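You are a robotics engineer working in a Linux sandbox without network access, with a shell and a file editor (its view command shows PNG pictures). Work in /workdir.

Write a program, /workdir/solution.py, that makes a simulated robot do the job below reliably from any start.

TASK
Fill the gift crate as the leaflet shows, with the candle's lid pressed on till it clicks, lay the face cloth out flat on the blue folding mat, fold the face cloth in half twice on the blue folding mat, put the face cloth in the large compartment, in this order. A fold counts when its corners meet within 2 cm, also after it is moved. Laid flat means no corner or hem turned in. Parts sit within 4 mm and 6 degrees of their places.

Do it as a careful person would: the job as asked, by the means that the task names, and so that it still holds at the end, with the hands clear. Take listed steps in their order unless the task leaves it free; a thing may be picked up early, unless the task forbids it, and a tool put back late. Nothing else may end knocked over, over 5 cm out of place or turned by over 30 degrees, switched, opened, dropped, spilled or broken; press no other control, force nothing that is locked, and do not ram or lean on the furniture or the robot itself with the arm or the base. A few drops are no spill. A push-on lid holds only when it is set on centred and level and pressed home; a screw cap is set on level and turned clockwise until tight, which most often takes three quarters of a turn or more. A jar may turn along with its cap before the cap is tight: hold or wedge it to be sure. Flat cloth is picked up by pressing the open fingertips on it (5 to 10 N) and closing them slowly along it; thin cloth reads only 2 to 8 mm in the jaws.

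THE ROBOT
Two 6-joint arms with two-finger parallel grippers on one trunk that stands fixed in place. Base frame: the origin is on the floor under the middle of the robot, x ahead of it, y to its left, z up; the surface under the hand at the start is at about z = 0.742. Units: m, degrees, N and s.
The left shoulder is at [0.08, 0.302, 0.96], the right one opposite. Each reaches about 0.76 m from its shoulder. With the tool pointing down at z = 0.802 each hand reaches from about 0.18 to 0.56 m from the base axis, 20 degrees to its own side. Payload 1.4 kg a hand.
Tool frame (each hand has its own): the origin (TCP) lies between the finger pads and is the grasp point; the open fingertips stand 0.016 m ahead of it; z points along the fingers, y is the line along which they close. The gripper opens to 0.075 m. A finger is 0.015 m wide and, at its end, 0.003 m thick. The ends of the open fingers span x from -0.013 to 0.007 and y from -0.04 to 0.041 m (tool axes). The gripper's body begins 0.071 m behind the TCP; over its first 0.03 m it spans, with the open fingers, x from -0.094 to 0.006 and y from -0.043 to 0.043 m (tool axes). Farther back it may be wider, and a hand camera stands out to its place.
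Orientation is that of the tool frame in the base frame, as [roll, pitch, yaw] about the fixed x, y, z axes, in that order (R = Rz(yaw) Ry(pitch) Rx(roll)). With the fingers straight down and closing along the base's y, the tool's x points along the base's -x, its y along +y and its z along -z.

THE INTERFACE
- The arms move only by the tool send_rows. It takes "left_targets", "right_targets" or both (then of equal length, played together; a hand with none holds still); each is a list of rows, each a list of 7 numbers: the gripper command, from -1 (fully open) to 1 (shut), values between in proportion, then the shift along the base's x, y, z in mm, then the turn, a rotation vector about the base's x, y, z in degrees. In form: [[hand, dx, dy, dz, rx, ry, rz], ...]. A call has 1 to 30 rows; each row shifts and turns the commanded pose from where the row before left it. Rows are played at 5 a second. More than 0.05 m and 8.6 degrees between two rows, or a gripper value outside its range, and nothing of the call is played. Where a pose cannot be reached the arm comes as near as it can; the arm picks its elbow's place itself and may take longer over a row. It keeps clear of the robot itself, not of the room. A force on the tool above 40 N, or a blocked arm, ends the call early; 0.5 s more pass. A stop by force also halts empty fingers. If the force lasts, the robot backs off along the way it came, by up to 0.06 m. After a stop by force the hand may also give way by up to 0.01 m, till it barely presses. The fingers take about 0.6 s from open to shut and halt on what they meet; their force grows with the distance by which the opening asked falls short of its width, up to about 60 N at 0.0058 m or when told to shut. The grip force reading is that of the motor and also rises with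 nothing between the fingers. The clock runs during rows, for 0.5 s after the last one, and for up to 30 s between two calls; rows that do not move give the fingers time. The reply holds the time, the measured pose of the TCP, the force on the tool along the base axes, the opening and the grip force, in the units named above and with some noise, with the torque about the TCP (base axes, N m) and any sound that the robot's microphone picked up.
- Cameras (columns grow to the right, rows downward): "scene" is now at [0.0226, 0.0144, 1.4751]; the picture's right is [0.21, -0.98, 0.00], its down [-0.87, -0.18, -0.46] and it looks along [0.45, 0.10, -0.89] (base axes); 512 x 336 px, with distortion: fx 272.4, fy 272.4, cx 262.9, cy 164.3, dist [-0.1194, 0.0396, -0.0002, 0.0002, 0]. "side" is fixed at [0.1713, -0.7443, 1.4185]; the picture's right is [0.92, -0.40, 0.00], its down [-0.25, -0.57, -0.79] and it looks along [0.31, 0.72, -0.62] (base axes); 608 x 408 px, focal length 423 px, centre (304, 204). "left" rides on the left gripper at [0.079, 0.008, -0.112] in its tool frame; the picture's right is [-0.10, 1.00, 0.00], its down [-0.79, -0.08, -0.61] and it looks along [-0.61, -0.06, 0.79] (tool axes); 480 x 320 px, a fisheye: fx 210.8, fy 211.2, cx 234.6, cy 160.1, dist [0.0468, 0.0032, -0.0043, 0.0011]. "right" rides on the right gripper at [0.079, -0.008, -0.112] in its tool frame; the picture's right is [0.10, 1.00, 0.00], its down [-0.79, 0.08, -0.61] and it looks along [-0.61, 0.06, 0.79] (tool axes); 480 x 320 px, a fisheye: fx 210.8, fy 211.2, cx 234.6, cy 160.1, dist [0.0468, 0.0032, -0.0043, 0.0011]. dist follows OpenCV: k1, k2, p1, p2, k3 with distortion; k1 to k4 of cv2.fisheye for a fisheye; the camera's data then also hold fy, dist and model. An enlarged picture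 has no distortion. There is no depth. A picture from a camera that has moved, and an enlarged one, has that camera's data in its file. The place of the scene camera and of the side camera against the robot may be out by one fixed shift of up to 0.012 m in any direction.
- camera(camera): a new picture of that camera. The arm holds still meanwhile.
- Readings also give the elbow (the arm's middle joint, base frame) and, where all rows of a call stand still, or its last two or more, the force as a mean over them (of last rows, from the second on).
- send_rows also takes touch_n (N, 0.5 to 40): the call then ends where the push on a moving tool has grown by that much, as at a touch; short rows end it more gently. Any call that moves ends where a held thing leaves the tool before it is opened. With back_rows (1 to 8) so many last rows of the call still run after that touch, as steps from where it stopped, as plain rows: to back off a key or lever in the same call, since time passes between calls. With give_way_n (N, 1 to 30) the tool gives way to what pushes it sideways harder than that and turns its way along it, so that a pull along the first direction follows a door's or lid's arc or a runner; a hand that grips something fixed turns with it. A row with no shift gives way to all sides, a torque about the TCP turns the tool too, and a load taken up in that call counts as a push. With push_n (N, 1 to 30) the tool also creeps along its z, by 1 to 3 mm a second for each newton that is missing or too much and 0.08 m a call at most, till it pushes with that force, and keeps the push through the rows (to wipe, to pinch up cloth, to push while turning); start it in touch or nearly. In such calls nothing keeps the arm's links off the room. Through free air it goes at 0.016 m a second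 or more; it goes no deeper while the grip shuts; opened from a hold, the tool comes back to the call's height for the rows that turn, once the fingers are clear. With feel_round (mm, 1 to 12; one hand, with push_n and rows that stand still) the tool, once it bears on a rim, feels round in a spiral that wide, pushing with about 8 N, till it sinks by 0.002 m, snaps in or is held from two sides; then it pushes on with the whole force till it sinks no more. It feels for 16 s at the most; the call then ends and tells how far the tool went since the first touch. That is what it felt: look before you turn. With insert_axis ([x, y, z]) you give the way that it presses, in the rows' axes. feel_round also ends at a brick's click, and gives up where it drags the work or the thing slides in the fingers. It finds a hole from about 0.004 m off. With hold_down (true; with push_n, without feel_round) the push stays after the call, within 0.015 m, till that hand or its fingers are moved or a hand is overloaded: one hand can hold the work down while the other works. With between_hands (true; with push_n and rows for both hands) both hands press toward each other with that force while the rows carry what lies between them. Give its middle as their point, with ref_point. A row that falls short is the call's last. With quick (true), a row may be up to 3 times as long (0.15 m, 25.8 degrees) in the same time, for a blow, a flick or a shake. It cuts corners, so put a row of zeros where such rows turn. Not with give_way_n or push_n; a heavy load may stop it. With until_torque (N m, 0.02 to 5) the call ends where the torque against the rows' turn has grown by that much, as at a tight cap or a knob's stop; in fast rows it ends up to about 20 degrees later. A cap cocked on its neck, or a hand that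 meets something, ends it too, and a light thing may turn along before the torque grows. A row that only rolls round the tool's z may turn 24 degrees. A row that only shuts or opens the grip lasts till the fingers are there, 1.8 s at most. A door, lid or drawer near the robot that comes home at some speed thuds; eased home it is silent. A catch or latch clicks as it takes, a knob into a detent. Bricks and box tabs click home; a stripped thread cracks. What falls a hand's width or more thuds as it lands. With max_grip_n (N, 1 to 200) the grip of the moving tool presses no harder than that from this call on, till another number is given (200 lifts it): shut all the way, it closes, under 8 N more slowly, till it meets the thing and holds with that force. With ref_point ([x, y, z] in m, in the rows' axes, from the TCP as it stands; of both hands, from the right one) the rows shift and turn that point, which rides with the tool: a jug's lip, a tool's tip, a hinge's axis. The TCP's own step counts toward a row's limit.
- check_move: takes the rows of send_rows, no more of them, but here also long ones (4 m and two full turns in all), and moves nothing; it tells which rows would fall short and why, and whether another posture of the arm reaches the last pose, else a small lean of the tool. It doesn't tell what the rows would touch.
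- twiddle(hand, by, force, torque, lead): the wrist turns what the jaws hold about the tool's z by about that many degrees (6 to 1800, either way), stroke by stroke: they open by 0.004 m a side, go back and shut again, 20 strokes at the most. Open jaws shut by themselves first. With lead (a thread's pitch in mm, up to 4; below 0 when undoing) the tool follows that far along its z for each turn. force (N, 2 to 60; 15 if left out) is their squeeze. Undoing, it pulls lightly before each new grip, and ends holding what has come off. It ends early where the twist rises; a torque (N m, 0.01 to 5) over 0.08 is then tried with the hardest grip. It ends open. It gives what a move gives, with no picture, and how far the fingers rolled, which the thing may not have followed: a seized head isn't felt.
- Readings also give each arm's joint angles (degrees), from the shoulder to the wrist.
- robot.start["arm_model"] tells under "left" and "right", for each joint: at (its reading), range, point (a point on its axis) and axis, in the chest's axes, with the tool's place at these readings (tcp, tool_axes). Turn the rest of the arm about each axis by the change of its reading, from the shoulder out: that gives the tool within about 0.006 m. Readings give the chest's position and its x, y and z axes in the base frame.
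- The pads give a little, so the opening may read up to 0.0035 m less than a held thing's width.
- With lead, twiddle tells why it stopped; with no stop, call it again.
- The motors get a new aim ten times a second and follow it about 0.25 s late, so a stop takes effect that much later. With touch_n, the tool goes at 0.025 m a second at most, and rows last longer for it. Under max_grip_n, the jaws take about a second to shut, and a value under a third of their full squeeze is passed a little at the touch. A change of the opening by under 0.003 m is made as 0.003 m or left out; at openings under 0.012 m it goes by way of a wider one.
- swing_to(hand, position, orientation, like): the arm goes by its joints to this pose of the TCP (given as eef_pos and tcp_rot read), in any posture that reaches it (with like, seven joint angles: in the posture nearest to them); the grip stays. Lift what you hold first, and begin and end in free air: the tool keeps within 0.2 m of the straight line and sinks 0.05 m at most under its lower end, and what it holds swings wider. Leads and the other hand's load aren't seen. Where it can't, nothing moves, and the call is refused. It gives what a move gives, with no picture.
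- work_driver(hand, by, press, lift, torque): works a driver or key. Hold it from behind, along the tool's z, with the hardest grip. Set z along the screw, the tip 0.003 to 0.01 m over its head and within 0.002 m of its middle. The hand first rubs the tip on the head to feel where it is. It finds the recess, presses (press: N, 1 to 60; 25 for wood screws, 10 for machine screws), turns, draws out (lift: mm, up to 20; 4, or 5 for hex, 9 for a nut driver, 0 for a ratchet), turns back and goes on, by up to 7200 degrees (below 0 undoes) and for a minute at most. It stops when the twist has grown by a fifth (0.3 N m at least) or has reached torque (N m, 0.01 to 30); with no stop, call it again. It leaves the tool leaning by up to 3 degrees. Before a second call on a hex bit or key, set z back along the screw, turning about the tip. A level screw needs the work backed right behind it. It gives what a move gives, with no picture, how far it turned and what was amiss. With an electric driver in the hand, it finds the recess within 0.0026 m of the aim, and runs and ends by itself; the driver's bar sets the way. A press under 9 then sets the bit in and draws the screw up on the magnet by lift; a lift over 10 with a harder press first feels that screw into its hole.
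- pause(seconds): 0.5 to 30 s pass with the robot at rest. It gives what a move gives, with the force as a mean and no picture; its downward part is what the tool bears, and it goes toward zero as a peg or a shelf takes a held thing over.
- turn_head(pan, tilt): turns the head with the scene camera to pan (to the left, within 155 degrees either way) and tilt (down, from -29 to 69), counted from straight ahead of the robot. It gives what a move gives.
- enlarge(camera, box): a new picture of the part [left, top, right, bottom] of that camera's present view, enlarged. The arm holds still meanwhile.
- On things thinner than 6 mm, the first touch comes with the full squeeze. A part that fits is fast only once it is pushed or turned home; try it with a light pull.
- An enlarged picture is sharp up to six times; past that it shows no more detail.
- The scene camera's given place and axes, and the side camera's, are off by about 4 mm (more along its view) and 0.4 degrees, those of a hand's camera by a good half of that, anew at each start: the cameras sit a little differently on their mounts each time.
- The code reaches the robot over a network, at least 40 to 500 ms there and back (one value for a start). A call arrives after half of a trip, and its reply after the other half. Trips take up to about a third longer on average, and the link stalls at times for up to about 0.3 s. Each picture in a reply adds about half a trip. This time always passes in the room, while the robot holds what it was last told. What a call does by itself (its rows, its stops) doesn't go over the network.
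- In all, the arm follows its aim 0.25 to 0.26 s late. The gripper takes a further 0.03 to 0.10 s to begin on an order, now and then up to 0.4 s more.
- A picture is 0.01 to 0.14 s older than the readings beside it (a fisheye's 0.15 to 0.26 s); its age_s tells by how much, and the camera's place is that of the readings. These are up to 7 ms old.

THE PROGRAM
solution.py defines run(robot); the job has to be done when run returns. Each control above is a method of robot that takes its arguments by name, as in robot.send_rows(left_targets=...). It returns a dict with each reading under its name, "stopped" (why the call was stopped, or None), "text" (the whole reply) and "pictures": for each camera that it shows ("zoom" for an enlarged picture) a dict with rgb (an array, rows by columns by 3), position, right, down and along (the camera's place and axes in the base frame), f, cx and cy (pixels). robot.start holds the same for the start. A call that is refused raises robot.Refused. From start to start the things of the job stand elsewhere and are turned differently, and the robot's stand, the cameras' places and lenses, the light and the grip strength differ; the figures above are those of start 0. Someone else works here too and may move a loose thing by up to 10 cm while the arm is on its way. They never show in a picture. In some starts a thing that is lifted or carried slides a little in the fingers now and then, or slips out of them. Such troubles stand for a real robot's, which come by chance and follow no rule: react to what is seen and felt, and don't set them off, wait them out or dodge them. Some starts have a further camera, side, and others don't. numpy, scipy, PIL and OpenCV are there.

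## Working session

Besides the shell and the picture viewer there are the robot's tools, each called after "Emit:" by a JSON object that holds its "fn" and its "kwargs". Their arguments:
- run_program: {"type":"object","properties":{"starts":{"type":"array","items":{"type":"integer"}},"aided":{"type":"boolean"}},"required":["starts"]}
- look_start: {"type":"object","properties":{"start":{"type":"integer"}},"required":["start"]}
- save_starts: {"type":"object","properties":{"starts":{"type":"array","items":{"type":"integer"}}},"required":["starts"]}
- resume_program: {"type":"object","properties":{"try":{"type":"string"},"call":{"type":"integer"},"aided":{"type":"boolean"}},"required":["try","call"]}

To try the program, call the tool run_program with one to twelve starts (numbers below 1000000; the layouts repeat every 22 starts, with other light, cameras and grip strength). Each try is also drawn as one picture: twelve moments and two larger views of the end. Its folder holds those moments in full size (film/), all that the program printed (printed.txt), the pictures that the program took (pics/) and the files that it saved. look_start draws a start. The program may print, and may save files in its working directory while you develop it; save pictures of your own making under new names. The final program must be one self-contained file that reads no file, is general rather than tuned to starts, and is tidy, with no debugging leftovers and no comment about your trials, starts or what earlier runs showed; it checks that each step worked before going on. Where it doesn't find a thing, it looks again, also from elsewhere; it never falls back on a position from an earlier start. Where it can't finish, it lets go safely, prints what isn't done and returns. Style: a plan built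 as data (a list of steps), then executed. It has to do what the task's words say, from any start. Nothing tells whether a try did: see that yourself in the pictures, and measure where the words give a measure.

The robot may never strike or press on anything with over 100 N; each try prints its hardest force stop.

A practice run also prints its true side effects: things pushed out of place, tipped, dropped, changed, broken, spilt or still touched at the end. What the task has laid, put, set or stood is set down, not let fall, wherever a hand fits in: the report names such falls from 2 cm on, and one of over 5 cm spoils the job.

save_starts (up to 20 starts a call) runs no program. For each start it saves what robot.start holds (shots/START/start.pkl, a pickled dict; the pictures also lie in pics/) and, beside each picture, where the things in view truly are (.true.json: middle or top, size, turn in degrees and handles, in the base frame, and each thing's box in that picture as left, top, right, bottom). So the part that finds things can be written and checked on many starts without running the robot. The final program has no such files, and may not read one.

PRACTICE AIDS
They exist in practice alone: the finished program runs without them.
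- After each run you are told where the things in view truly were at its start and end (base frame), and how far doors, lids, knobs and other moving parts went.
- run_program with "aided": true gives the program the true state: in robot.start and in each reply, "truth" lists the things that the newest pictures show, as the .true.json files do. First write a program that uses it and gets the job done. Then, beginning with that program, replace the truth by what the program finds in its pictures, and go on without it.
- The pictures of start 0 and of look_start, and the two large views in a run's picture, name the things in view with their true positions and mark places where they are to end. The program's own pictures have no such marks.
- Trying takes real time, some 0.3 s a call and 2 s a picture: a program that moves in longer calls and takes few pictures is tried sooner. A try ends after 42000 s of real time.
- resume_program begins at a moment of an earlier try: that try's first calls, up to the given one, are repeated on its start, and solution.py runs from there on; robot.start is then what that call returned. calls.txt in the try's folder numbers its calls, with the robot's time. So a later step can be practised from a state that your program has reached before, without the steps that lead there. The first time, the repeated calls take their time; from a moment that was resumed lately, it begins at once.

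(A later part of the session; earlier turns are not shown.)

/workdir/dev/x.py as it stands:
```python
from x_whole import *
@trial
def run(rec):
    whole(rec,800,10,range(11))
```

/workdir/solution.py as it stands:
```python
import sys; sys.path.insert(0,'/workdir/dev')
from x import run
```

```bash
cd /workdir; for s in 673 695 717 739 761 679 701 723 745 767 789 676; do echo "== $s"; grep -h "PACK\|PRINT\|SLIDE lid\|QUIT" runs/053_start$s/log.txt | sed 's/  */ /g' | cut -c1-120 | awk '/PACK/{printf "%s%s %s%s; ",$1,$2,$4,$5; next}{print}'; done 2>&1 | cut -c1-330 | head -150
```

```text
== 673
[2326s] divider; [73103s] insert; [111165s] lipbalm; [138216s] lotion; [165264s] showergel; [196314s] candle; [223361s] bathsalts; [264428s] lid; [264 428s] SLIDE lid right [ 6. 28.3 13. ] [ 0.81 0.31 -0.5 ] [ -0. -80. 0.] to [ 0.707 -0.161 0.74 ] 0
[279 450s] SLIDE lid right [ 6.8 27.7 12.9] [ 0.81 0.23 -0.54] [-18.5 -57.1 0. ] to [ 0.711 -0.191 0.741] 0
[295 477s] SLIDE lid right [ 6.9 27.5 12.7] [ 0.82 0.2 -0.54] [-23.5 -32.4 0. ] to [ 0.715 -0.191 0.742] 0
[311 505s] SLIDE lid right [ 6.9 27.4 12.6] [ 0.82 0.18 -0.54] [-23.5 -32.4 0. ] to [ 0.72 -0.207 0.74 ] 0
[327 532s] SLIDE lid right [19.9 23.5 12.6] [ 0.89 0.17 -0.42] [-32.4 -23.5 0. ] to [ 0.71 -0.216 0.741] 0
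[367 615s] PRINT All steps are done.
== 695
[2324s] divider; [6185s] insert; [98145s] lipbalm; [127196s] lotion; [154244s] showergel; [181289s] candle; [238384s] bathsalts; [252 412s] PRINT bath salts: a hand was stopped on its way: stopped in row 5 (right hand): the held thing left the tool;
[283 449s] PRINT bath salts: the bath salts is no longer where it was
[320488s] lid; [320 488s] SLIDE lid right [ 6. 28.3 13. ] [ 0.81 0.31 -0.5 ] [ -0. -80. 0.] to [ 0.72 -0.149 0.74 ] 0
[335 510s] SLIDE lid right [ 6.8 27.8 12.9] [ 0.81 0.25 -0.54] [-18.5 -57.1 0. ] to [ 0.723 -0.174 0.741] 0
[350 535s] SLIDE lid right [ 6.8 27.5 13.1] [ 0.81 0.22 -0.54] [-23.5 -32.4 0. ] to [ 0.727 -0.173 0.741] 0
[366 560s] SLIDE lid right [ 6.8 27.5 12.9] [ 0.82 0.21 -0.54] [-23.5 -32.4 0. ] to [ 0.73 -0.183 0.741] 0
[382 585s] SLIDE lid right [ 6.8 27.5 12.8] [ 0.8 0.19 -0.57] [-24.7 -76.1 0. ] to [ 0.731 -0.24 0.739] 0
[398 612s] SLIDE lid right [19.9 23.4 12.4] [ 0.83 0.13 -0.54] [-23.5 -32.4 0. ] to [ 0.732 -0.243 0.741] 0
[405 638s] SLIDE lid right [29. 13.4 12. ] [ 0.79 0.07 -0.61] [-20. 0. 0.] to [ 0.723 -0.25 0.742] 0
[449 719s] PRINT All steps are done.
== 717
[2328s] divider; [67100s] insert; [97 163s] PRINT insert: the insert has shifted too far in the jaws
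[131208s] lipbalm; [158262s] lotion; [187315s] showergel; [214364s] candle; [433 787s] PRINT Could not stand the candle in its hole: the candle does not sit in its place
[435790s] candle; [439 802s] QUIT
== 739
[2334s] divider; [35 68s] PRINT divider: a hand was stopped on its way: stopped in row 4 (right hand): the held thing left the tool; the 
[84151s] insert; [122226s] lipbalm; [153292s] lotion; [158 307s] PRINT lotion: a hand was stopped on its way: stopped in row 5 (left hand): the held thing left the tool; the 
[237460s] showergel; [264518s] candle; [291 576s] PRINT candle: the candle is not seen in its place
[327 626s] PRINT candle: the candle is not to be seen
[363 674s] PRINT candle: the candle is not to be seen
[399 722s] PRINT candle: the candle is not to be seen
[435 770s] PRINT candle: the candle is not to be seen
[462 802s] QUIT
== 761
[2328s] divider; [6198s] insert; [65 108s] PRINT insert: the right hand was stopped: stopped in row 4 (right hand): the force on the tool passed its limi
[112183s] lipbalm; [139237s] lotion; [168291s] showergel; [195341s] candle; [222391s] bathsalts; [261458s] lid; [261 458s] SLIDE lid right [ 6. 28.3 13. ] [ 0.81 0.31 -0.5 ] [ -0. -80. 0.] to [ 0.714 -0.153 0.74 ] 0
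[276 482s] SLIDE lid right [ 6.8 27.8 13. ] [ 0.83 0.26 -0.5 ] [-12.4 -38. 0. ] to [ 0.72 -0.155 0.741] 0
[291 508s] SLIDE lid right [ 6.8 27.6 12.9] [ 0.84 0.23 -0.5 ] [-23.5 -32.4 0. ] to [ 0.717 -0.173 0.741] 0
[307 537s] SLIDE lid right [ 6.8 27.5 12.9] [ 0.82 0.21 -0.54] [-23.5 -32.4 0. ] to [ 0.718 -0.182 0.741] 0
[323 567s] SLIDE lid right [ 6.7 27.5 12.8] [ 0.8 0.19 -0.57] [-24.7 -76.1 0. ] to [ 0.723 -0.235 0.739] 0
[339 596s] SLIDE lid right [ 6.9 27.1 13. ] [ 0.85 0.16 -0.5 ] [-23.5 -32.4 0. ] to [ 0.725 -0.23 0.741] 0
[346 625s] SLIDE lid right [29.4 13.6 12. ] [ 0.81 0.09 -0.57] [-19. -6.2 0. ] to [ 0.716 -0.243 0.742] 0
[388 714s] PRINT All steps are done.
== 679
[2329s] divider; [86108s] insert; [123 181s] PRINT insert: the right hand was stopped: stopped in row 3 (right hand): the held thing left the tool; the co
[146189s] lipbalm; [175265s] lotion; [189 296s] PRINT lotion: a hand was stopped on its way: stopped in row 5 (right hand): the held thing left the tool; the
[233362s] showergel; [260411s] candle; [287463s] bathsalts; [299 487s] PRINT bath salts: the bath salts is no longer where it was
[356578s] lid; [356 578s] SLIDE lid left [19.5 22.2 13. ] [ 0.91 -0.04 -0.42] [-76.1 -24.7 0. ] to [0.691 0.218 0.74 ] 0
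[372 606s] SLIDE lid left [19.6 22.2 12.7] [ 0.89 -0.06 -0.46] [-76.1 -24.7 0. ] to [0.686 0.208 0.743] 0
[388 641s] SLIDE lid left [20. 22.1 12. ] [ 0.88 -0.06 -0.46] [-64.7 -47. 0. ] to [0.696 0.178 0.741] 0
[404 674s] SLIDE lid left [19.9 21.9 12. ] [ 0.88 -0.1 -0.46] [-64.7 -47. 0. ] to [0.69 0.153 0.741] 0
[420 708s] SLIDE lid left [19.9 21.6 12.1] [ 0.86 -0.13 -0.5 ] [-76.1 -24.7 0. ] to [0.672 0.149 0.741] 0
[436 739s] SLIDE lid left [19.9 21.5 12.2] [ 0.83 -0.14 -0.54] [-64.7 -47. 0. ] to [0.663 0.116 0.741] 0
[462 803s] QUIT
== 701
[3324s] divider; [6978s] insert; [107140s] lipbalm; [138190s] lotion; [165234s] showergel; [202293s] candle; [229339s] bathsalts; [260386s] lid; [260 386s] SLIDE lid left [19.5 22.2 13. ] [ 0.91 -0.04 -0.42] [-76.1 -24.7 0. ] to [0.702 0.218 0.74 ] 0
[276 412s] SLIDE lid left [19.9 22.3 12.1] [ 0.86 -0.05 -0.5 ] [-76.1 -24.7 0. ] to [0.699 0.209 0.741] 0
[292 441s] SLIDE lid left [20. 22.2 11.9] [ 0.86 -0.06 -0.5 ] [-76.1 -24.7 0. ] to [0.698 0.203 0.741] 0
[308 471s] SLIDE lid left [20. 22.1 11.9] [ 0.86 -0.07 -0.5 ] [-76.1 -24.7 0. ] to [0.696 0.195 0.741] 0
[324 503s] SLIDE lid left [19.9 22.1 12. ] [ 0.86 -0.08 -0.5 ] [-76.1 -24.7 0. ] to [0.696 0.188 0.741] 0
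[340 532s] SLIDE lid left [19.9 22. 12.1] [ 0.86 -0.09 -0.5 ] [-76.1 -24.7 0. ] to [0.695 0.181 0.741] 0
[356 561s] SLIDE lid left [19.9 21.9 12.1] [ 0.86 -0.09 -0.5 ] [-76.1 -24.7 0. ] to [0.693 0.173 0.741] 0
[372 591s] SLIDE lid left [19.9 21.8 12.1] [ 0.86 -0.1 -0.5 ] [-76.1 -24.7 0. ] to [0.691 0.166 0.741] 0
[388 620s] SLIDE lid left [19.9 21.7 12.2] [ 0.86 -0.11 -0.5 ] [-76.1 -24.7 0. ] to [0.69 0.159 0.741] 0
[404 650s] SLIDE lid left [19.9 21.6 12.1] [ 0.88 -0.13 -0.46] [-76.1 -24.7 0. ] to [0.687 0.15 0.741] 0
[421 678s] SLIDE lid left [ 6.8 -27.4 12.7] [ 0.84 -0.19 -0.5 ] [-47. 64.7 0. ] to [0.706 0.233 0.741] 0
[424 696s] PRINT lid: the hand did not get to the lid
[434704s] candle; [434 704s] SLIDE lid left [ 6.8 -27.5 12.6] [ 0.84 -0.19 -0.5 ] [-47. 64.7 0. ] to [0.704 0.233 0.742] 0
[450 733s] SLIDE lid left [19.9 21.7 12.2] [ 0.86 -0.12 -0.5 ] [-64.7 -47. 0. ] to [0.69 0.133 0.741] 0
[466 762s] SLIDE lid left [ 6.8 -27.6 12.8] [ 0.82 -0.21 -0.54] [-47. 64.7 0. ] to [0.694 0.217 0.741] 0
[483 800s] QUIT
== 723
[2329s] divider; [5071s] insert; [55 84s] PRINT insert: a hand was stopped on its way: stopped in row 5 (right hand): the held thing left the tool; the c
[105169s] lipbalm; [134226s] lotion; [161276s] showergel; [190330s] candle; [204 363s] PRINT candle: a hand was stopped on its way: stopped in row 5 (right hand): the held thing left the tool; the
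[246 416s] PRINT candle: a hand was stopped on its way: stopped in row 5 (right hand): the held thing left the tool; the
[301488s] bathsalts; [332542s] lid; [332 542s] SLIDE lid left [ 6.4 -26.8 13. ] [ 0.86 -0.11 -0.5 ] [-47. 64.7 0. ] to [0.739 0.298 0.74 ] 0
[348 571s] SLIDE lid left [ 6.9 -26.6 13.1] [ 0.86 -0.1 -0.5 ] [-64.7 47. 0. ] to [0.723 0.29 0.741] 0
[365 605s] SLIDE lid left [19.9 22.3 12.1] [ 0.89 -0.04 -0.46] [-76.1 -24.7 0. ] to [0.711 0.218 0.741] 0
[382 639s] SLIDE lid left [19.8 22.3 12.2] [ 0.89 -0.05 -0.46] [-76.1 -24.7 0. ] to [0.711 0.21 0.741] 0
[399 674s] SLIDE lid left [19.9 22.2 12. ] [ 0.86 -0.07 -0.5 ] [-64.7 -47. 0. ] to [0.705 0.175 0.741] 0
[416 712s] SLIDE lid left [19.9 22. 12.1] [ 0.86 -0.09 -0.5 ] [-64.7 -47. 0. ] to [0.702 0.157 0.741] 0
[420 737s] PRINT lid: the hand did not get to the lid
[430745s] candle; [430 745s] SLIDE lid left [19.8 22. 12.2] [ 0.86 -0.09 -0.5 ] [-64.7 -47. 0. ] to [0.702 0.157 0.741] 0
[446 777s] SLIDE lid left [19.9 21.8 12. ] [ 0.86 -0.11 -0.5 ] [-64.7 -47. 0. ] to [0.697 0.135 0.741] 0
[449 800s] QUIT
== 745
[2325s] divider; [104109s] insert; [134158s] lipbalm; [163209s] lotion; [190254s] showergel; [217300s] candle; [248350s] bathsalts; [279398s] lid; [279 398s] SLIDE lid left [ 6.4 -26.9 13. ] [ 0.83 -0.12 -0.54] [-47. 64.7 0. ] to [0.726 0.286 0.74 ] 0
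[295 423s] SLIDE lid left [20. 22.3 11.9] [ 0.89 -0.05 -0.46] [-76.1 -24.7 0. ] to [0.698 0.209 0.741] 0
[311 452s] SLIDE lid left [19.9 22.2 12.1] [ 0.88 -0.06 -0.46] [-76.1 -24.7 0. ] to [0.697 0.2 0.741] 0
[327 482s] SLIDE lid left [19.8 22.1 12.2] [ 0.9 -0.08 -0.42] [-76.1 -24.7 0. ] to [0.695 0.191 0.742] 0
[343 513s] SLIDE lid left [19.9 22. 12.1] [ 0.86 -0.09 -0.5 ] [-76.1 -24.7 0. ] to [0.693 0.181 0.741] 0
[359 543s] SLIDE lid left [19.9 21.9 12. ] [ 0.86 -0.1 -0.5 ] [-76.1 -24.7 0. ] to [0.691 0.172 0.741] 0
[375 573s] SLIDE lid left [19.9 21.8 12.1] [ 0.86 -0.11 -0.5 ] [-76.1 -24.7 0. ] to [0.689 0.163 0.741] 0
[391 602s] SLIDE lid left [19.8 21.7 12.2] [ 0.86 -0.12 -0.5 ] [-76.1 -24.7 0. ] to [0.687 0.154 0.741] 0
[407 633s] SLIDE lid left [ 6.9 -27.4 12.8] [ 0.82 -0.18 -0.54] [-47. 64.7 0. ] to [0.713 0.235 0.741] 0
[423 664s] SLIDE lid left [19.9 21.8 12. ] [ 0.86 -0.11 -0.5 ] [-76.1 -24.7 0. ] to [0.687 0.161 0.741] 0
[427 682s] PRINT lid: the hand did not get to the lid
[437690s] candle; [437 690s] SLIDE lid left [19.8 21.8 12.1] [ 0.86 -0.11 -0.5 ] [-76.1 -24.7 0. ] to [0.686 0.161 0.741] 0
[454 721s] SLIDE lid left [ 6.7 -27.3 13. ] [ 0.85 -0.18 -0.5 ] [-47. 64.7 0. ] to [0.71 0.239 0.741] 0
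[471 752s] SLIDE lid left [19.8 21.7 12.5] [ 0.88 -0.11 -0.46] [-64.7 -47. 0. ] to [0.693 0.142 0.742] 0
[487 782s] SLIDE lid left [19.9 21.6 12.1] [ 0.85 -0.14 -0.5 ] [-64.7 -47. 0. ] to [0.686 0.115 0.741] 0
[491 802s] QUIT
== 767
[2326s] divider; [8698s] insert; [116149s] lipbalm; [145202s] lotion; [172250s] showergel; [201298s] candle; [228346s] bathsalts; [255393s] lid; [255 393s] SLIDE lid left [ 6.4 -26.9 13. ] [ 0.86 -0.12 -0.5 ] [-47. 64.7 0. ] to [0.728 0.292 0.74 ] 0
[271 419s] SLIDE lid left [ 6.9 -26.6 13.1] [ 0.86 -0.1 -0.5 ] [-64.7 47. 0. ] to [0.712 0.288 0.741] 0
[287 448s] SLIDE lid left [ 7. -26.5 13.1] [ 0.86 -0.1 -0.5 ] [-64.7 47. 0. ] to [0.713 0.293 0.741] 0
[303 479s] SLIDE lid left [ 6.9 -26.5 13.1] [ 0.86 -0.09 -0.5 ] [-64.7 47. 0. ] to [0.713 0.297 0.741] 0
[319 509s] SLIDE lid left [ 6.9 -26.5 13.1] [ 0.86 -0.09 -0.5 ] [-64.7 47. 0. ] to [0.714 0.301 0.741] 0
[335 538s] SLIDE lid left [ 6.9 -26.4 13.1] [ 0.86 -0.08 -0.5 ] [-64.7 47. 0. ] to [0.715 0.307 0.741] 0
[351 568s] SLIDE lid left [ 6.9 -26.4 13.1] [ 0.86 -0.07 -0.5 ] [-64.7 47. 0. ] to [0.715 0.312 0.741] 0
[367 597s] SLIDE lid left [ 6.9 -26.4 13. ] [ 0.86 -0.07 -0.5 ] [-64.7 47. 0. ] to [0.715 0.318 0.741] 0
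[383 628s] SLIDE lid left [ 7. -26.3 13.1] [ 0.86 -0.06 -0.5 ] [-64.7 47. 0. ] to [0.715 0.324 0.741] 0
[399 656s] SLIDE lid left [ 7. -26.2 13.1] [ 0.86 -0.05 -0.5 ] [-64.7 47. 0. ] to [0.715 0.332 0.741] 0
[415 686s] SLIDE lid left [ 7. -26.1 13.1] [ 0.86 -0.04 -0.5 ] [-64.7 47. 0. ] to [0.715 0.338 0.741] 0
[431 715s] SLIDE lid left [ 7. -26.1 13. ] [ 0.87 -0.03 -0.5 ] [-64.7 47. 0. ] to [0.715 0.344 0.742] 0
[447 743s] SLIDE lid left [ 6.9 26.4 12.6] [ 0.89 0.04 -0.46] [-64.7 -47. 0. ] to [0.714 0.26 0.743] 0
[463 771s] SLIDE lid left [ 7. -26. 13.1] [ 0.87 -0.03 -0.5 ] [-64.7 47. 0. ] to [0.715 0.348 0.741] 0
[470 800s] QUIT
== 789
[2325s] divider; [6879s] insert; [71 84s] PRINT insert: the insert is no longer where it was
[128169s] lipbalm; [159221s] lotion; [190271s] showergel; [219318s] candle; [260386s] bathsalts; [287432s] lid; [287 432s] SLIDE lid left [ 6.4 -26.8 13. ] [ 0.86 -0.1 -0.5 ] [-47. 64.7 0. ] to [0.733 0.303 0.74 ] 0
[303 458s] SLIDE lid left [19.9 22.5 12. ] [ 0.89 -0.03 -0.46] [-76.1 -24.7 0. ] to [0.706 0.228 0.741] 0
[319 489s] SLIDE lid left [19.8 22.4 12.2] [ 0.89 -0.04 -0.46] [-76.1 -24.7 0. ] to [0.706 0.221 0.74 ] 0
[335 519s] SLIDE lid left [19.9 22.3 12. ] [ 0.89 -0.05 -0.46] [-76.1 -24.7 0. ] to [0.704 0.214 0.741] 0
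[351 549s] SLIDE lid left [19.9 22.2 12.1] [ 0.9 -0.06 -0.42] [-76.1 -24.7 0. ] to [0.703 0.207 0.741] 0
[367 578s] SLIDE lid left [20. 22.1 12. ] [ 0.86 -0.07 -0.5 ] [-76.1 -24.7 0. ] to [0.699 0.197 0.741] 0
[383 609s] SLIDE lid left [19.9 22.1 12.1] [ 0.86 -0.07 -0.5 ] [-76.1 -24.7 0. ] to [0.698 0.191 0.741] 0
[399 639s] SLIDE lid left [19.9 22. 12.1] [ 0.86 -0.08 -0.5 ] [-76.1 -24.7 0. ] to [0.696 0.184 0.741] 0
[415 669s] SLIDE lid left [20. 22. 11.9] [ 0.88 -0.09 -0.46] [-76.1 -24.7 0. ] to [0.694 0.176 0.741] 0
[431 700s] SLIDE lid left [20. 21.8 12. ] [ 0.88 -0.1 -0.46] [-76.1 -24.7 0. ] to [0.692 0.167 0.741] 0
[447 730s] SLIDE lid left [19.9 21.7 12.2] [ 0.88 -0.12 -0.46] [-76.1 -24.7 0. ] to [0.689 0.158 0.741] 0
[463 759s] SLIDE lid left [ 6.7 -27.3 12.9] [ 0.85 -0.18 -0.5 ] [-47. 64.7 0. ] to [0.714 0.238 0.741] 0
[466 776s] PRINT lid: the hand did not get to the lid
[476784s] candle; [476 784s] SLIDE lid left [ 6.7 -27.4 12.7] [ 0.85 -0.19 -0.5 ] [-47. 64.7 0. ] to [0.713 0.238 0.743] 0
[479 802s] QUIT
== 676
[2326s] divider; [5472s] insert; [99152s] lipbalm; [130205s] lotion; [159253s] showergel; [186301s] candle; [215350s] bathsalts; [244398s] lid; [279 458s] PRINT All steps are done.
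```

```bash
cd /workdir && cp dev/fallback_052.py solution.py && wc solution.py && ls && df -h . | tail -1 && diff -r src src_052 | head -150
```

```text
  2786  17527 143059 solution.py
dev
pics
runs
shots
solution.py
src
src_014
src_015
src_016
src_017
src_018
src_019
src_020
src_021
src_022
src_023
src_024
src_029
src_030
src_031
src_032
src_034
src_035
src_037
src_038
src_040
src_043
src_045
src_046b
src_047
src_049
src_052
start0
view
/dev/vda        252G   27G   55G  33% /
diff -r src/e_plan.py src_052/e_plan.py
99c99,100
<          "insert": ([(x / 1000, 0, 0.020) for x, radius in HOLES.values() if radius > 12], 0.12, 0.0)}
---
>          "insert": ([(x / 1000, 0, 0.020) for x, radius in HOLES.values() if radius > 12], 0.12, 0.0),
>          "lid": (np.array([(8, 0, 13), (2, 12, 13), (2, -12, 13), (0, 0, 13), (-8, 0, 13), (-14, 0, 13)]) / 1000, 0.06, 0.012)}
103,109c104
<     """The lid is pushed from beside or behind, or else drawn by its top.
< 
<     A fallen divider or insert is pushed by one of its ends, a fallen round part is drawn by its upper side.
<     """
<     if part.name == "lid":
<         offsets = [26 * direction(angle) for angle in range(-90, 91, 30)] + [x * EX for x in (18, 8, 0, -8, -14)]
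<         return part.pose.local(part.pose.p + (np.array(offsets) + 13 * UP) / 1000), 0.08, 0.011
---
>     """A fallen divider or insert is pushed by one of its ends, a fallen round part is drawn by its upper side."""
276d270
<         first -= part.round * 1000 * np.minimum(hand_clearance(arm, tools.raised(-down / 2), 0, [part])[0], 0)
282,283c276,277
<             # the fingertips slip over the top of a round part, so they had best get down beside it, on its trailing side
<             slipping = part.round * 200 * max(0, way @ lever + (0.012 if part.fallen else 0.022))
---
>             # the fingertips slip over a round part as they draw it, so they had best begin at its trailing side
>             slipping = part.round * 200 * max(0, way @ lever + 0.012)
diff -r src/g_crate.py src_052/g_crate.py
192c192
<         likely, other = (part.pose, end) if part.round and part.fallen else (end, part.pose)
---
>         likely, other = (part.pose, end) if part.round else (end, part.pose)
```

```bash
cd /workdir && cat src_052/g_crate.py
```

```text
# ---------------------------------------------------------------- filling the crate

@dataclass
class Fit:
    """Where a part belongs in its host's frame, how deep its seat is, how the hand may be tilted, the way in,
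    and the force in newtons that presses it home.

    Each point of the way says how far the part's low edge is ahead of the side of the mouth and how deep in it,
    in millimetres, and the part's slant and yaw in degrees. The low edge dips in short of that side and is pushed
    against it, which the soft wrist allows; then the part is brought level.
    """
    host: str
    place: Pose
    depth: float
    tilts: tuple
    way: tuple
    force: float = 8


FITS = {
    "divider": Fit("crate", level((0.066, 0, CRATE_FLOOR), 90), 0.040, (-20, 30),
                   ((-2, 6, 5, 0), (6, 7, 5, 0), (6, 9, 1.5, 0), (6, 10, -1, 0),
                    (6, 11, -1.5, 1.2), (6, 12, -2, -1.2), (3, 15, -1, 0))),
    "insert": Fit("crate", level((0.1022, 0, CRATE_FLOOR), -90), 0.040, (0, 45),
                  ((-4, 6, 5, 0), (4, 7, 5, 0), (4, 9, 1.5, 0), (3, 13, -1, 0))),
    "lid": Fit("candle", Pose((0, 0, 0.0365)), 0.0075, (15, 35), ((-3, 3.5, -12, 0), (1, 4.5, -12, 0), (2, 4.5, -4, 0), (1, 5.5, 0, 0)), 28),
    **{name: Fit("insert", Pose((x / 1000, 0, 0.012)), 0.014, (30, 40),
                 ((-0.15 * radius, 3.5, 18, 0), (2, 5.5, 18, 0), (3, 5.5, 18, 0), (3, 8, 0, 0)), 28 if name == "candle" else 8)
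       for name, (x, radius) in HOLES.items()}}

GRIP_FORCE = 40
CRATE_LEEWAY = 0.043


class Packer:
    """Puts the parts in their places. The right hand seats them; what it can't take as it lies goes by way of the mat."""

    def __init__(self, bench):
        self.bench, self.rig, self.parts = bench, bench.rig, bench.parts
        self.presses = self.slides = self.failures = 0
        self.crate_spot = self.carry = None

    def pack(self, name):
        part, trouble = self.parts[name], None
        self.crate_spot = self.crate_spot or self.parts["crate"].pose
        self.rig.snapped, self.presses, self.slides, self.failures = False, 0, 0, 0
        for _ in range(20):
            try:
                if trouble:
                    self.recover(part)
                trouble = None
                if not self.is_home(part):
                    self.advance(part)
                if self.is_home(part):
                    part.seated_in = self.parts[FITS[name].host]
                    if part.round:
                        part.pose = self.goal(part).at_height(part.pose.p[2])
                    return
            except Failed as failure:
                trouble, self.failures = failure, self.failures + 1
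                print(f"{name}: {trouble}")
        raise trouble or Failed(f"the {name} does not sit in its place")

    def recover(self, part):
        """After a mishap: frees the hands and finds everything anew. A candle that no longer sits ready for its lid is seated again."""
        bench, crate, host = self.bench, self.parts["crate"], self.parts[FITS[part.name].host]
        self.free_hands()
        bench.find(crate)
        bench.survey(crate, part)
        bench.find(part, self.goal(part), mistrust=0.04 * min(self.failures - 1, 4))
        if host.round and norm(part.pose.p - host.pose.p) > 0.06:
            bench.find(host)
            host.seated_in = None
            self.pack(host.name)

    def goal(self, part):
        fit = FITS[part.name]
        return self.parts[fit.host].pose @ fit.place

    def entering(self, part, goal, onward, ahead, dip, slant, yaw=0):
        """The part's pose at a point of its way into the goal."""
        fit = FITS[part.name]
        turn = about(UP, yaw) @ about(np.cross(UP, onward), slant)
        edge = onward * part.half[0] * np.sign(fit.way[0][2])
        return Pose(goal.p + (fit.depth - dip / 1000) * UP + ahead / 1000 * onward + edge - turn @ edge, turn @ goal.R)

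    def entries(self, part, goal):
        """The part's poses right over the goal, ready to enter it with one or the other end first."""
        ways = [self.parts["crate"].pose.R[:, 0]] * 2 if part.round else [goal.R[:, 0], -goal.R[:, 0]]
        return stack([self.entering(part, goal, onward, 0, -10, FITS[part.name].way[0][2]) for onward in ways])

    def is_home(self, part):
        off, top = self.goal(part).inv() @ part.pose, 2 * part.middle
        if part.name == "lid":
            return self.rig.snapped and norm(off.p) < 0.009 and (off.lean < 3.5 or self.presses > 2)
        turn = 0 if part.round else abs(wrap(off.yaw, 180 if part.name == "divider" else 360))
        return norm(off(top) - top) < 0.0045 and abs(off.p[2]) < 0.0035 and max(off.lean, turn) < 4

    def stages(self, part):
        """Poses on a free spot of the mat that both hands reach well."""
        mat, things = self.bench.mat, self.bench.things(part)
        spots = mat([(x, y, 0) for x in np.arange(-0.11, 0.1, 0.02) for y in np.arange(-0.1, 0.1, 0.02)])
        room = np.min([thing.distance(spots + 0.01 * UP) for thing in things], 0)
        spot = spots[np.argmin(norm(spots[:, :2] - (0.37, 0)) - 3 * np.minimum(room, 0.11))]
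        poses = [level(spot, yaw) for yaw in ([0] if part.round else range(0, 360, 60))]
        if part.round and part.fallen:
            poses += [part.resting(spot, pose.R) for pose in resting_poses(part, True)[::4]]
        return poses

    def advance(self, part):
        """Takes the part one stretch toward its place, or first slides what is out of reach nearer."""
        bench, fit, crate = self.bench, FITS[part.name], self.parts["crate"]
        off = self.goal(part).inv() @ part.pose
        entered = part.round and norm(off.p[:2]) < 0.005 and off.p[2] < 0.7 * fit.depth
        # the candle and its lid sit so tight that pulling them out again would take the insert along
        if entered and (self.presses < 2 or part.name == "candle") or self.rig.snapped and norm(off.p) < 0.015:
            self.press(part)
            return
        planner = Planner(part, bench.arms, bench.things(part), self.failures)
        if self.slide(crate, partial(self.cost_with_crate_at, part)):
            return
        if not (part.fallen and part.round) and self.slide(part, planner.cost_to_take):
            return
        if part.fallen and not part.round:
            self.stand_up(part, planner.hand_over())
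            return
        goal = self.goal(part)
        carry = self.carry = planner.carry(goal, self.entries(part, goal), fit.tilts, self.stages(part))
        if carry is None:
            self.drag(part)
            return
        self.pick(part, carry)
        self.presses = 0
        if carry.final:
            self.seat(carry.arm, self.parts[fit.host].pose.inv() @ carry.place)
        else:
            self.set_down(carry.arm, carry.place)
        self.failures = 0

    def cost_with_crate_at(self, part, pose):
        """How hard it is to seat the part with the crate at this pose. At full stretch a hand presses outward as well as down."""
        crate, arm = self.parts["crate"], self.bench.arms["right"]
        moved, candle = pose.p - self.crate_spot.p, pose @ FITS["insert"].place @ FITS["candle"].place
        if norm(moved) > CRATE_LEEWAY and pose is not crate.pose:
            return np.inf
        cost = pose.angle_to(crate.pose) / 3 + 200 * max(0, moved[1]) + 300 * max(0, norm((candle.p - arm.chain.base)[:2]) - 0.535)
        if part.name == "divider":
            goal = pose @ FITS[part.name].place
            cost += Planner(part, self.bench.arms, []).rate("right", goal, self.entries(part, goal))[0].min()
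        return cost

    def approach(self, arm, part, grip, width):
        """Brings the hand over the grip and finds the part anew with the hand's own camera."""
        tool = part.pose @ grip
        centres, radii, _ = HAND_BALLS[arm.hand]
        rise = part.pose(part.hull)[:, 2].max() + 0.015 - (tool(centres)[:, 2] - radii).min()
        self.bench.hover(arm, tool.raised(max(rise, 0.03)), width)
        hull, things = part.pose(part.hull), self.bench.things(part)
        view = self.rig.look(arm.hand, hull if part.round else None, 0.02)
        hidden = np.any([thing.blocks(thing.pose, hull, view.pose.p) for thing in things], 0).mean() > 0.75
        askew = np.abs(part.pose.R[2]).max() < 0.998
        leeway = doubt(4, 4 if part.round or askew else 2, 3 if askew else 0.3, 2 * part.shows_yaw(part.pose))
        if not self.bench.accept(part, track(view, part, part.pose, leeway, things)) and not hidden:
            # a picture from the head leaves open how far along its line of sight a part lies
            view, ray = self.rig.look(arm.hand), unit(part.pose(part.middle) - self.rig.head.pose.p)
            guesses = [part.pose.shifted(0.01 * step * ray) for step in range(-4, 6)]
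            self.bench.accept(part, best_of(track(view, part, guess, leeway, things) for guess in guesses), SURE)
            raise Failed(f"the {part.name} is no longer where it was")
        tool = part.pose @ grip
        self.rig.guide(arm, [tool.raised(max(rise - 0.01, 0.02)), tool], ease=3)
        if norm(arm.pose.p - tool.p) > 0.007:
            raise Failed(f"the hand did not get to the {part.name}")

    def slide(self, part, cost_at):
        """Draws the part over the table with shut fingertips, if that brings it into easier reach."""
        mat = Part("mat", "mat", [box(*1000 * MAT_HALF, (-5, 0))], pose=self.bench.mat)
        plan = plan_slide(part, self.bench.arms, self.bench.things(part) + [mat], cost_at, 3 * max(0.3, 1 + self.slides - self.failures))
        if plan is None:
            return False
        self.slides += 1
        arm, tool, shift, end = plan
        self.approach(arm, part, part.pose.inv() @ tool, 0.0)
        tool, way, steps = arm.aim, unit(shift), np.arange(0.003, 0.03, 0.001)
        gaps = hand_clearance(arm, stack([tool.shifted((step - 0.003) * way) for step in steps]), 0, [part])[0]
        bearing_down = tool.raised(-hooks_of(part)[2])
        drawn = bearing_down.shifted(shift + steps[np.argmax(gaps <= 0)] * way)
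        self.rig.guide(arm, [bearing_down, drawn], 0.03 if part.round else 0.07, rows=2)
        short, eased = np.clip((drawn.p - arm.pose.p) @ way, 0, 0.015), drawn.shifted(-0.006 * way)
        self.rig.guide(arm, [drawn.shifted(short * way)] * 2 + [eased, eased.at_height(tool.p[2] + 0.035)], 0.07, rows=2)
        likely, other = (part.pose, end) if part.round else (end, part.pose)
        self.bench.settle(part, likely)
        self.bench.find(part, other)
        return True

    def drag(self, part):
        """Shuts the jaws on a fallen part, even askew, and drags it toward the free spot of the mat; failing that, slides it nearer."""
        plan = part.round and plan_drag(part, self.bench.arms, self.bench.things(part), self.stages(part)[0].p)
        if not plan:
            shoulders = np.array([arm.chain.base for arm in self.bench.arms.values()])
            if self.slide(part, lambda pose: 400 * norm(pose(part.middle) - shoulders).min()):
                return
            raise Failed(f"there is no way to take the {part.name} as it lies")
        arm, width, tool, shift = plan
        self.approach(arm, part, part.pose.inv() @ tool, width)
        self.rig.grip({arm.hand: 0.0}, max_grip_n=GRIP_FORCE)
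        self.rig.guide(arm, [arm.aim.raised(0.003), arm.aim.shifted(shift + 0.003 * UP)], 0.07, ease=2)
        self.rig.grip({arm.hand: width})
        self.rig.guide(arm, arm.aim.raised(0.05))
        self.bench.settle(part, part.pose.shifted(shift))
        self.bench.find(part)

    def stand_up(self, part, carries):
        """Takes up the fallen divider or insert, passes it to the other hand in the air, and stands it on the mat."""
        if carries is None:
            raise Failed(f"there is no way to take the {part.name} as it lies")
        bench, (giving, taking) = self.bench, carries
        giver, taker = giving.arm, taking.arm
        self.carry = replace(giving, place=Pose(R=about(EX, roll_of(part))))
        self.pick(part, replace(giving, grip=giving.grip.shifted(-0.003 * part.pose.R[2])))
        bench.hover(giver, giving.place @ giver.held.inv())
        self.measure_load(giver, self.rig.look(giver.hand), 3, slack=3)
        self.rig.guide(giver, giving.place @ giver.held.inv(), ease=2)
        part.pose = giver.pose @ giver.held
        tool = part.pose @ taking.grip
        bench.travel({giver.hand: giver.aim, taker.hand: tool.shifted(-0.06 * tool.R[:, 2])}, {taker.hand: min(taking.hold.width + 0.039, FULL_OPENING)})
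        self.rig.guide(taker, tool, ease=3)
        self.seize(part, taking)
        self.carry, giver.load = taking, None
        self.rig.grip({giver.hand: FULL_OPENING})
        self.rig.guide(giver, giver.aim.shifted(-0.05 * giver.aim.R[:, 2]))
        bench.travel({taker.hand: taker.aim})
        self.put_aside(taker)
        bench.find(part)

    def pick(self, part, carry):
        self.approach(carry.arm, part, carry.grip, carry.hold.width + carry.hold.spare)
        self.seize(part, carry)

    def seize(self, part, carry):
        arm, hold = carry.arm, carry.hold
        self.rig.grip({arm.hand: 0.0}, max_grip_n=GRIP_FORCE)
        widest = 2 * part.half[0] if part.round else hold.width
        if not max(hold.width - 0.008, 0.0015) < arm.opening < widest + 0.004:
            raise Failed(f"the jaws did not close on the {part.name}")
        # the jaws centre the part and turn it square to themselves
        slack = (part.pose @ carry.grip).twist_to(arm.pose) * (1, 0, 1, 0, 1, 0)
        arm.load, arm.held = part, carry.grip.nudged(slack).inv()

    def measure_load(self, arm, view, leeway, slack=0.8, aloft=True):
        """Finds how the load truly lies in the jaws. It can slide along the pads and turn about their normal, aloft even by much."""
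        part, axes = arm.load, arm.pose.R
        if arm.opening < 0.0015:
            raise Failed(f"the {part.name} has slipped out of the jaws")
        guess = arm.pose @ arm.held
        swing = np.r_[np.cross(axes[:, 1], guess(part.middle) - arm.pose.p), axes[:, 1]] * np.radians(1)
        freedoms = np.array([np.r_[axes[:, 0], 0, 0, 0] / 1000, np.r_[axes[:, 2], 0, 0, 0] / 1000, swing])
        slack = doubt(slack, slack, 0.6 * slack, 0 if part.round else slack)

        def fitted(sizes, sag=0, turn=0):
            start = displaced(part, guess, np.r_[-sag * axes[2, ::2], turn] @ freedoms)
            return track(view, part, start, freedoms.T @ np.diag(np.square(sizes)) @ freedoms + slack, self.bench.things())

        near, far = fitted(np.multiply(leeway, (1, 1, 1.5))), fitted(np.minimum(np.multiply(leeway, (3, 3, 9)), 9))
        if aloft and leeway and max(near.quality, far.quality) < (0.63 if part.round else 0.56):
            far = best_of(fitted((3, 3, 5), sag, turn) for sag in (0, 9, 18) for turn in range(-24, 25, 12))
        sighting = far if far.quality > near.quality + 0.12 else near
        if sighting.quality > 0.4:
            arm.held = arm.pose.inv() @ sighting.pose
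        part.pose = arm.pose @ arm.held

    def sight(self, arm, place, leeway, host=None, aloft=True):
        """Measures the load in the jaws, and the host under it. Returns whether the host is where it was."""
        part, things, found = arm.load, self.bench.things(), True
        hull = (arm.pose @ arm.held)(part.hull)
        around = place.p + np.array([(x, y, 0.012) for x in (-0.025, 0.025) for y in (-0.045, 0.045)])
        view = self.rig.look(arm.hand, np.r_[hull, around] if part.round else None, 0.01)
        edge_on = part.name == "divider"
        self.measure_load(arm, view, 0 if edge_on else leeway, aloft=aloft)
        if host:
            uncertainty = doubt(1.5 * leeway, 0.75 * leeway, 0.2, 0 if host.round else leeway / 2)
            sighting = track(view, host, host.pose, uncertainty, things)
            if sighting.quality < SURE:
                farther = track(view, host, host.pose, uncertainty + doubt(5, 0, 2 * host.round, 0), things)
                sighting = farther if farther.quality > max(sighting.quality, LIKELY) + 0.12 else sighting
            found = sighting.quality > LIKELY
            if found:
                crate = self.parts["crate"]
                self.bench.settle(crate, crate.pose.shifted(sighting.pose.p - host.pose.p))
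                self.bench.settle(host, sighting.pose)
        if edge_on:
            view = self.rig.look("scene", np.r_[hull, place(part.hull)], 0.04)
            if host and found:
                view.pose = host.pose @ track(view, host, host.pose, doubt(2, 0, 0, 0.5), things).pose.inv() @ view.pose
            self.measure_load(arm, view, max(leeway, 1.5), 0.3 if host else 1.5, aloft)
        return found

    def set_down(self, arm, place):
        self.bench.hover(arm, place.raised(0.02) @ arm.held.inv())
        self.sight(arm, place, 1.5)
        self.rig.guide(arm, [place.raised(height) @ arm.held.inv() for height in (0.012, -0.0005)], 0.05, ease=2)
        self.let_go(arm)

    def let_go(self, arm):
        """Opens the jaws as far as there is room, and rises clear of what they held."""
        part, tool = arm.load, arm.pose
        part.pose, arm.load = tool @ arm.held, None
        widths = np.minimum(arm.opening + np.array([0.016, 0.012, 0.009, 0.006]), FULL_OPENING)
        things = self.bench.things() if part.holes else self.bench.things(part)
        room = hand_clearance(arm, stack([tool] * len(widths)), widths, things)[0]
        self.rig.grip({arm.hand: widths[np.argmax(np.minimum(room, 0.001))]})
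        self.rig.guide(arm, tool.raised(part.pose(part.hull)[:, 2].max() + 0.01 - tool(TIP)[2]))

    def free_hands(self):
        """Sets down what is still held, and lifts both hands clear."""
        self.rig.call("pause", seconds=0.5)
        for arm in self.bench.arms.values():
            if arm.load and arm.opening < 0.0015:
                arm.load.pose, arm.load = None, None
            if not arm.load and arm.width == 0:
                self.rig.grip({arm.hand: min(arm.opening + 0.012, FULL_OPENING)})
            if arm.pose.p[2] < 0.88:
                self.rig.move({arm.hand: arm.aim.raised(0.88 - arm.pose.p[2])}, 0.12)
            self.rig.take_bearings(arm)
        for arm in self.bench.arms.values():
            if arm.load:
                self.put_aside(arm)

    def put_aside(self, arm):
        """Sets the load down on the free spot of the mat, the same way up as it was to be carried."""
        spot = self.stages(arm.load)[0].p
        places = stack([arm.load.resting(spot, about(UP, yaw) @ self.carry.place.R) for yaw in range(0, 360, 10)])
        costs = awkwardness(arm, places @ arm.held.inv(), arm.opening + 0.016, self.bench.things(arm.load), 0.02)
        self.set_down(arm, places[costs.argmin()])

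    def seat(self, arm, place):
        """Lines the load up by eye over its place in the host's frame, and works it in from a slant."""
        part, fit, rig = arm.load, FITS[arm.load.name], self.rig
        host, rear = self.parts[fit.host], self.parts["crate"].pose.R[:, 0]
        onward = rear if part.round else (host.pose @ place).R[:, 0] * (1 if arm.held.R[0, 0] > 0 else -1)
        back, _, slant, _ = fit.way[0]

        def tool(*point):
            return self.entering(part, host.pose @ place, onward, *point) @ arm.held.inv()

        def sunk():
            self.sight(arm, host.pose @ place, 1 if part.round else 2, None if host.round else host, aloft=False)
            off = (host.pose @ place).inv() @ part.pose
            high = off.p[2] + (0 if part.round else np.abs(off.R[2, :2]) @ part.half[:2])
            return (fit.depth - high) * (norm(off.p[:2]) < 0.008)

        self.bench.hover(arm, tool(back, -18, slant))
        if not self.sight(arm, host.pose @ place, 2, host):
            raise Failed(f"the {host.name} is no longer where it was")
        for attempt in range(6):
            last = stack([tool(0, 1000 * fit.depth - 3, 0)])
            if arm.margin(last)[0] < 0.3 or np.min(hand_clearance(arm, last, arm.opening, self.bench.things(part))) < -0.0035:
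                raise Failed(f"the {part.name} has shifted too far in the jaws")
            aside = 0.0004 * attempt * direction(137 * attempt)
            for _ in range(3):
                rig.guide(arm, tool(back, -5, slant).shifted(aside), 0.06, ease=3)
                rig.come_to_rest(arm)
                self.sight(arm, host.pose @ place, 0.7, host)
                if norm((part.pose.p - tool(back, -5, slant)(arm.held.p) - aside)[:2]) < 0.0015:
                    break
            rig.guide(arm, [tool(*point).shifted(aside) for point in fit.way], 0.04, rows=2, rest=1)
            if sunk() > (0.002 if host.round else 0.003):
                bias = (0.0005 * onward + 0.0012 * rear) * (not host.round)
                rig.guide(arm, tool(0, 1000 * fit.depth + 1.5, 0).shifted(bias), 0.05, ease=2)
                if sunk() > max(fit.depth - 0.006, 0.003):
                    break
            rig.guide(arm, arm.aim.raised(tool(0, -10, 0).p[2] - arm.aim.p[2]), 0.08, ease=2)
            self.sight(arm, host.pose @ place, 2, host)
        else:
            raise Failed(f"the {part.name} did not go in")
        self.let_go(arm)
        if host.round:
            self.press(part)
        else:
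            self.inspect(part)

    def press(self, part):
        """Presses on the part's top with shut fingertips, toward its high side."""
        arm = self.bench.arms["right"]
        top = part.pose(2 * part.middle) - 0.07 * at_height(part.pose.R[:, 2], 0)
        out = bearing(top - arm.chain.base)
        axes = [attitude(out, tilt, roll) for tilt in range(10, 41, 5) for roll in range(-90, 91, 30)]
        tools = stack([Pose(top - R @ TIP, R) for R in axes])
        things = self.bench.things(part, self.parts["candle"])
        tool = tools[np.argmin(awkwardness(arm, tools.raised(-0.008), 0, things, 0.03) + 20 * tools.R[:, 2, 2])]
        self.approach(arm, part, part.pose.inv() @ tool, 0.0)
        force, (way, share) = FITS[part.name].force + 2 * min(self.presses, 2), arm.way_to_press()
        self.rig.play({arm.hand: []}, 20, push_n=share * force, insert_axis=way.tolist())
        self.presses += 1
        # the command has crept far along the way and must come back along it, or the fingertips drag the part aside
        self.rig.play({arm.hand: [arm.command.shifted(-back * way) for back in np.linspace(0, 0.025 + 0.002 * force, 6)[1:]]})
        self.rig.take_bearings(arm)
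        self.inspect(part)

    def review(self, part):
        """Finds how the part and all that it sits in truly lie; returns whether the part shows."""
        guesses, lean = [level(at_height(part.pose.p, TABLE_Z), part.pose.yaw)], 0
        if part.name in FITS:
            self.review(self.parts[FITS[part.name].host])
            goal = self.goal(part)
            guesses, lean = ([guesses[0].at_height(goal.p[2])], 0) if part.seated_in else ([goal, part.pose], 1.5)
        if part.round and part.seated_in:
            return True
        return self.bench.accept(part, self.bench.close_look(part, guesses, doubt(2.5, lean, lean, 0 if part.round else 1)))

    def inspect(self, part):
        self.bench.travel({})
        if not self.review(part):
            raise Failed(f"the {part.name} is not seen in its place")

    def confirm(self):
        """Checks that all that was packed still shows in its place."""
        crate, things = self.parts["crate"], self.bench.things()
        self.bench.find(crate)
        view = self.rig.look("scene", crate.pose(crate.hull), 0.035)
        astray = [part.name for part in map(self.parts.get, FITS) if track(view, part, part.pose, doubt(1.5, 1.5, 1, 0), things).quality < 0.33]
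        if astray:
            raise Failed("out of place: " + ", ".join(astray))
```

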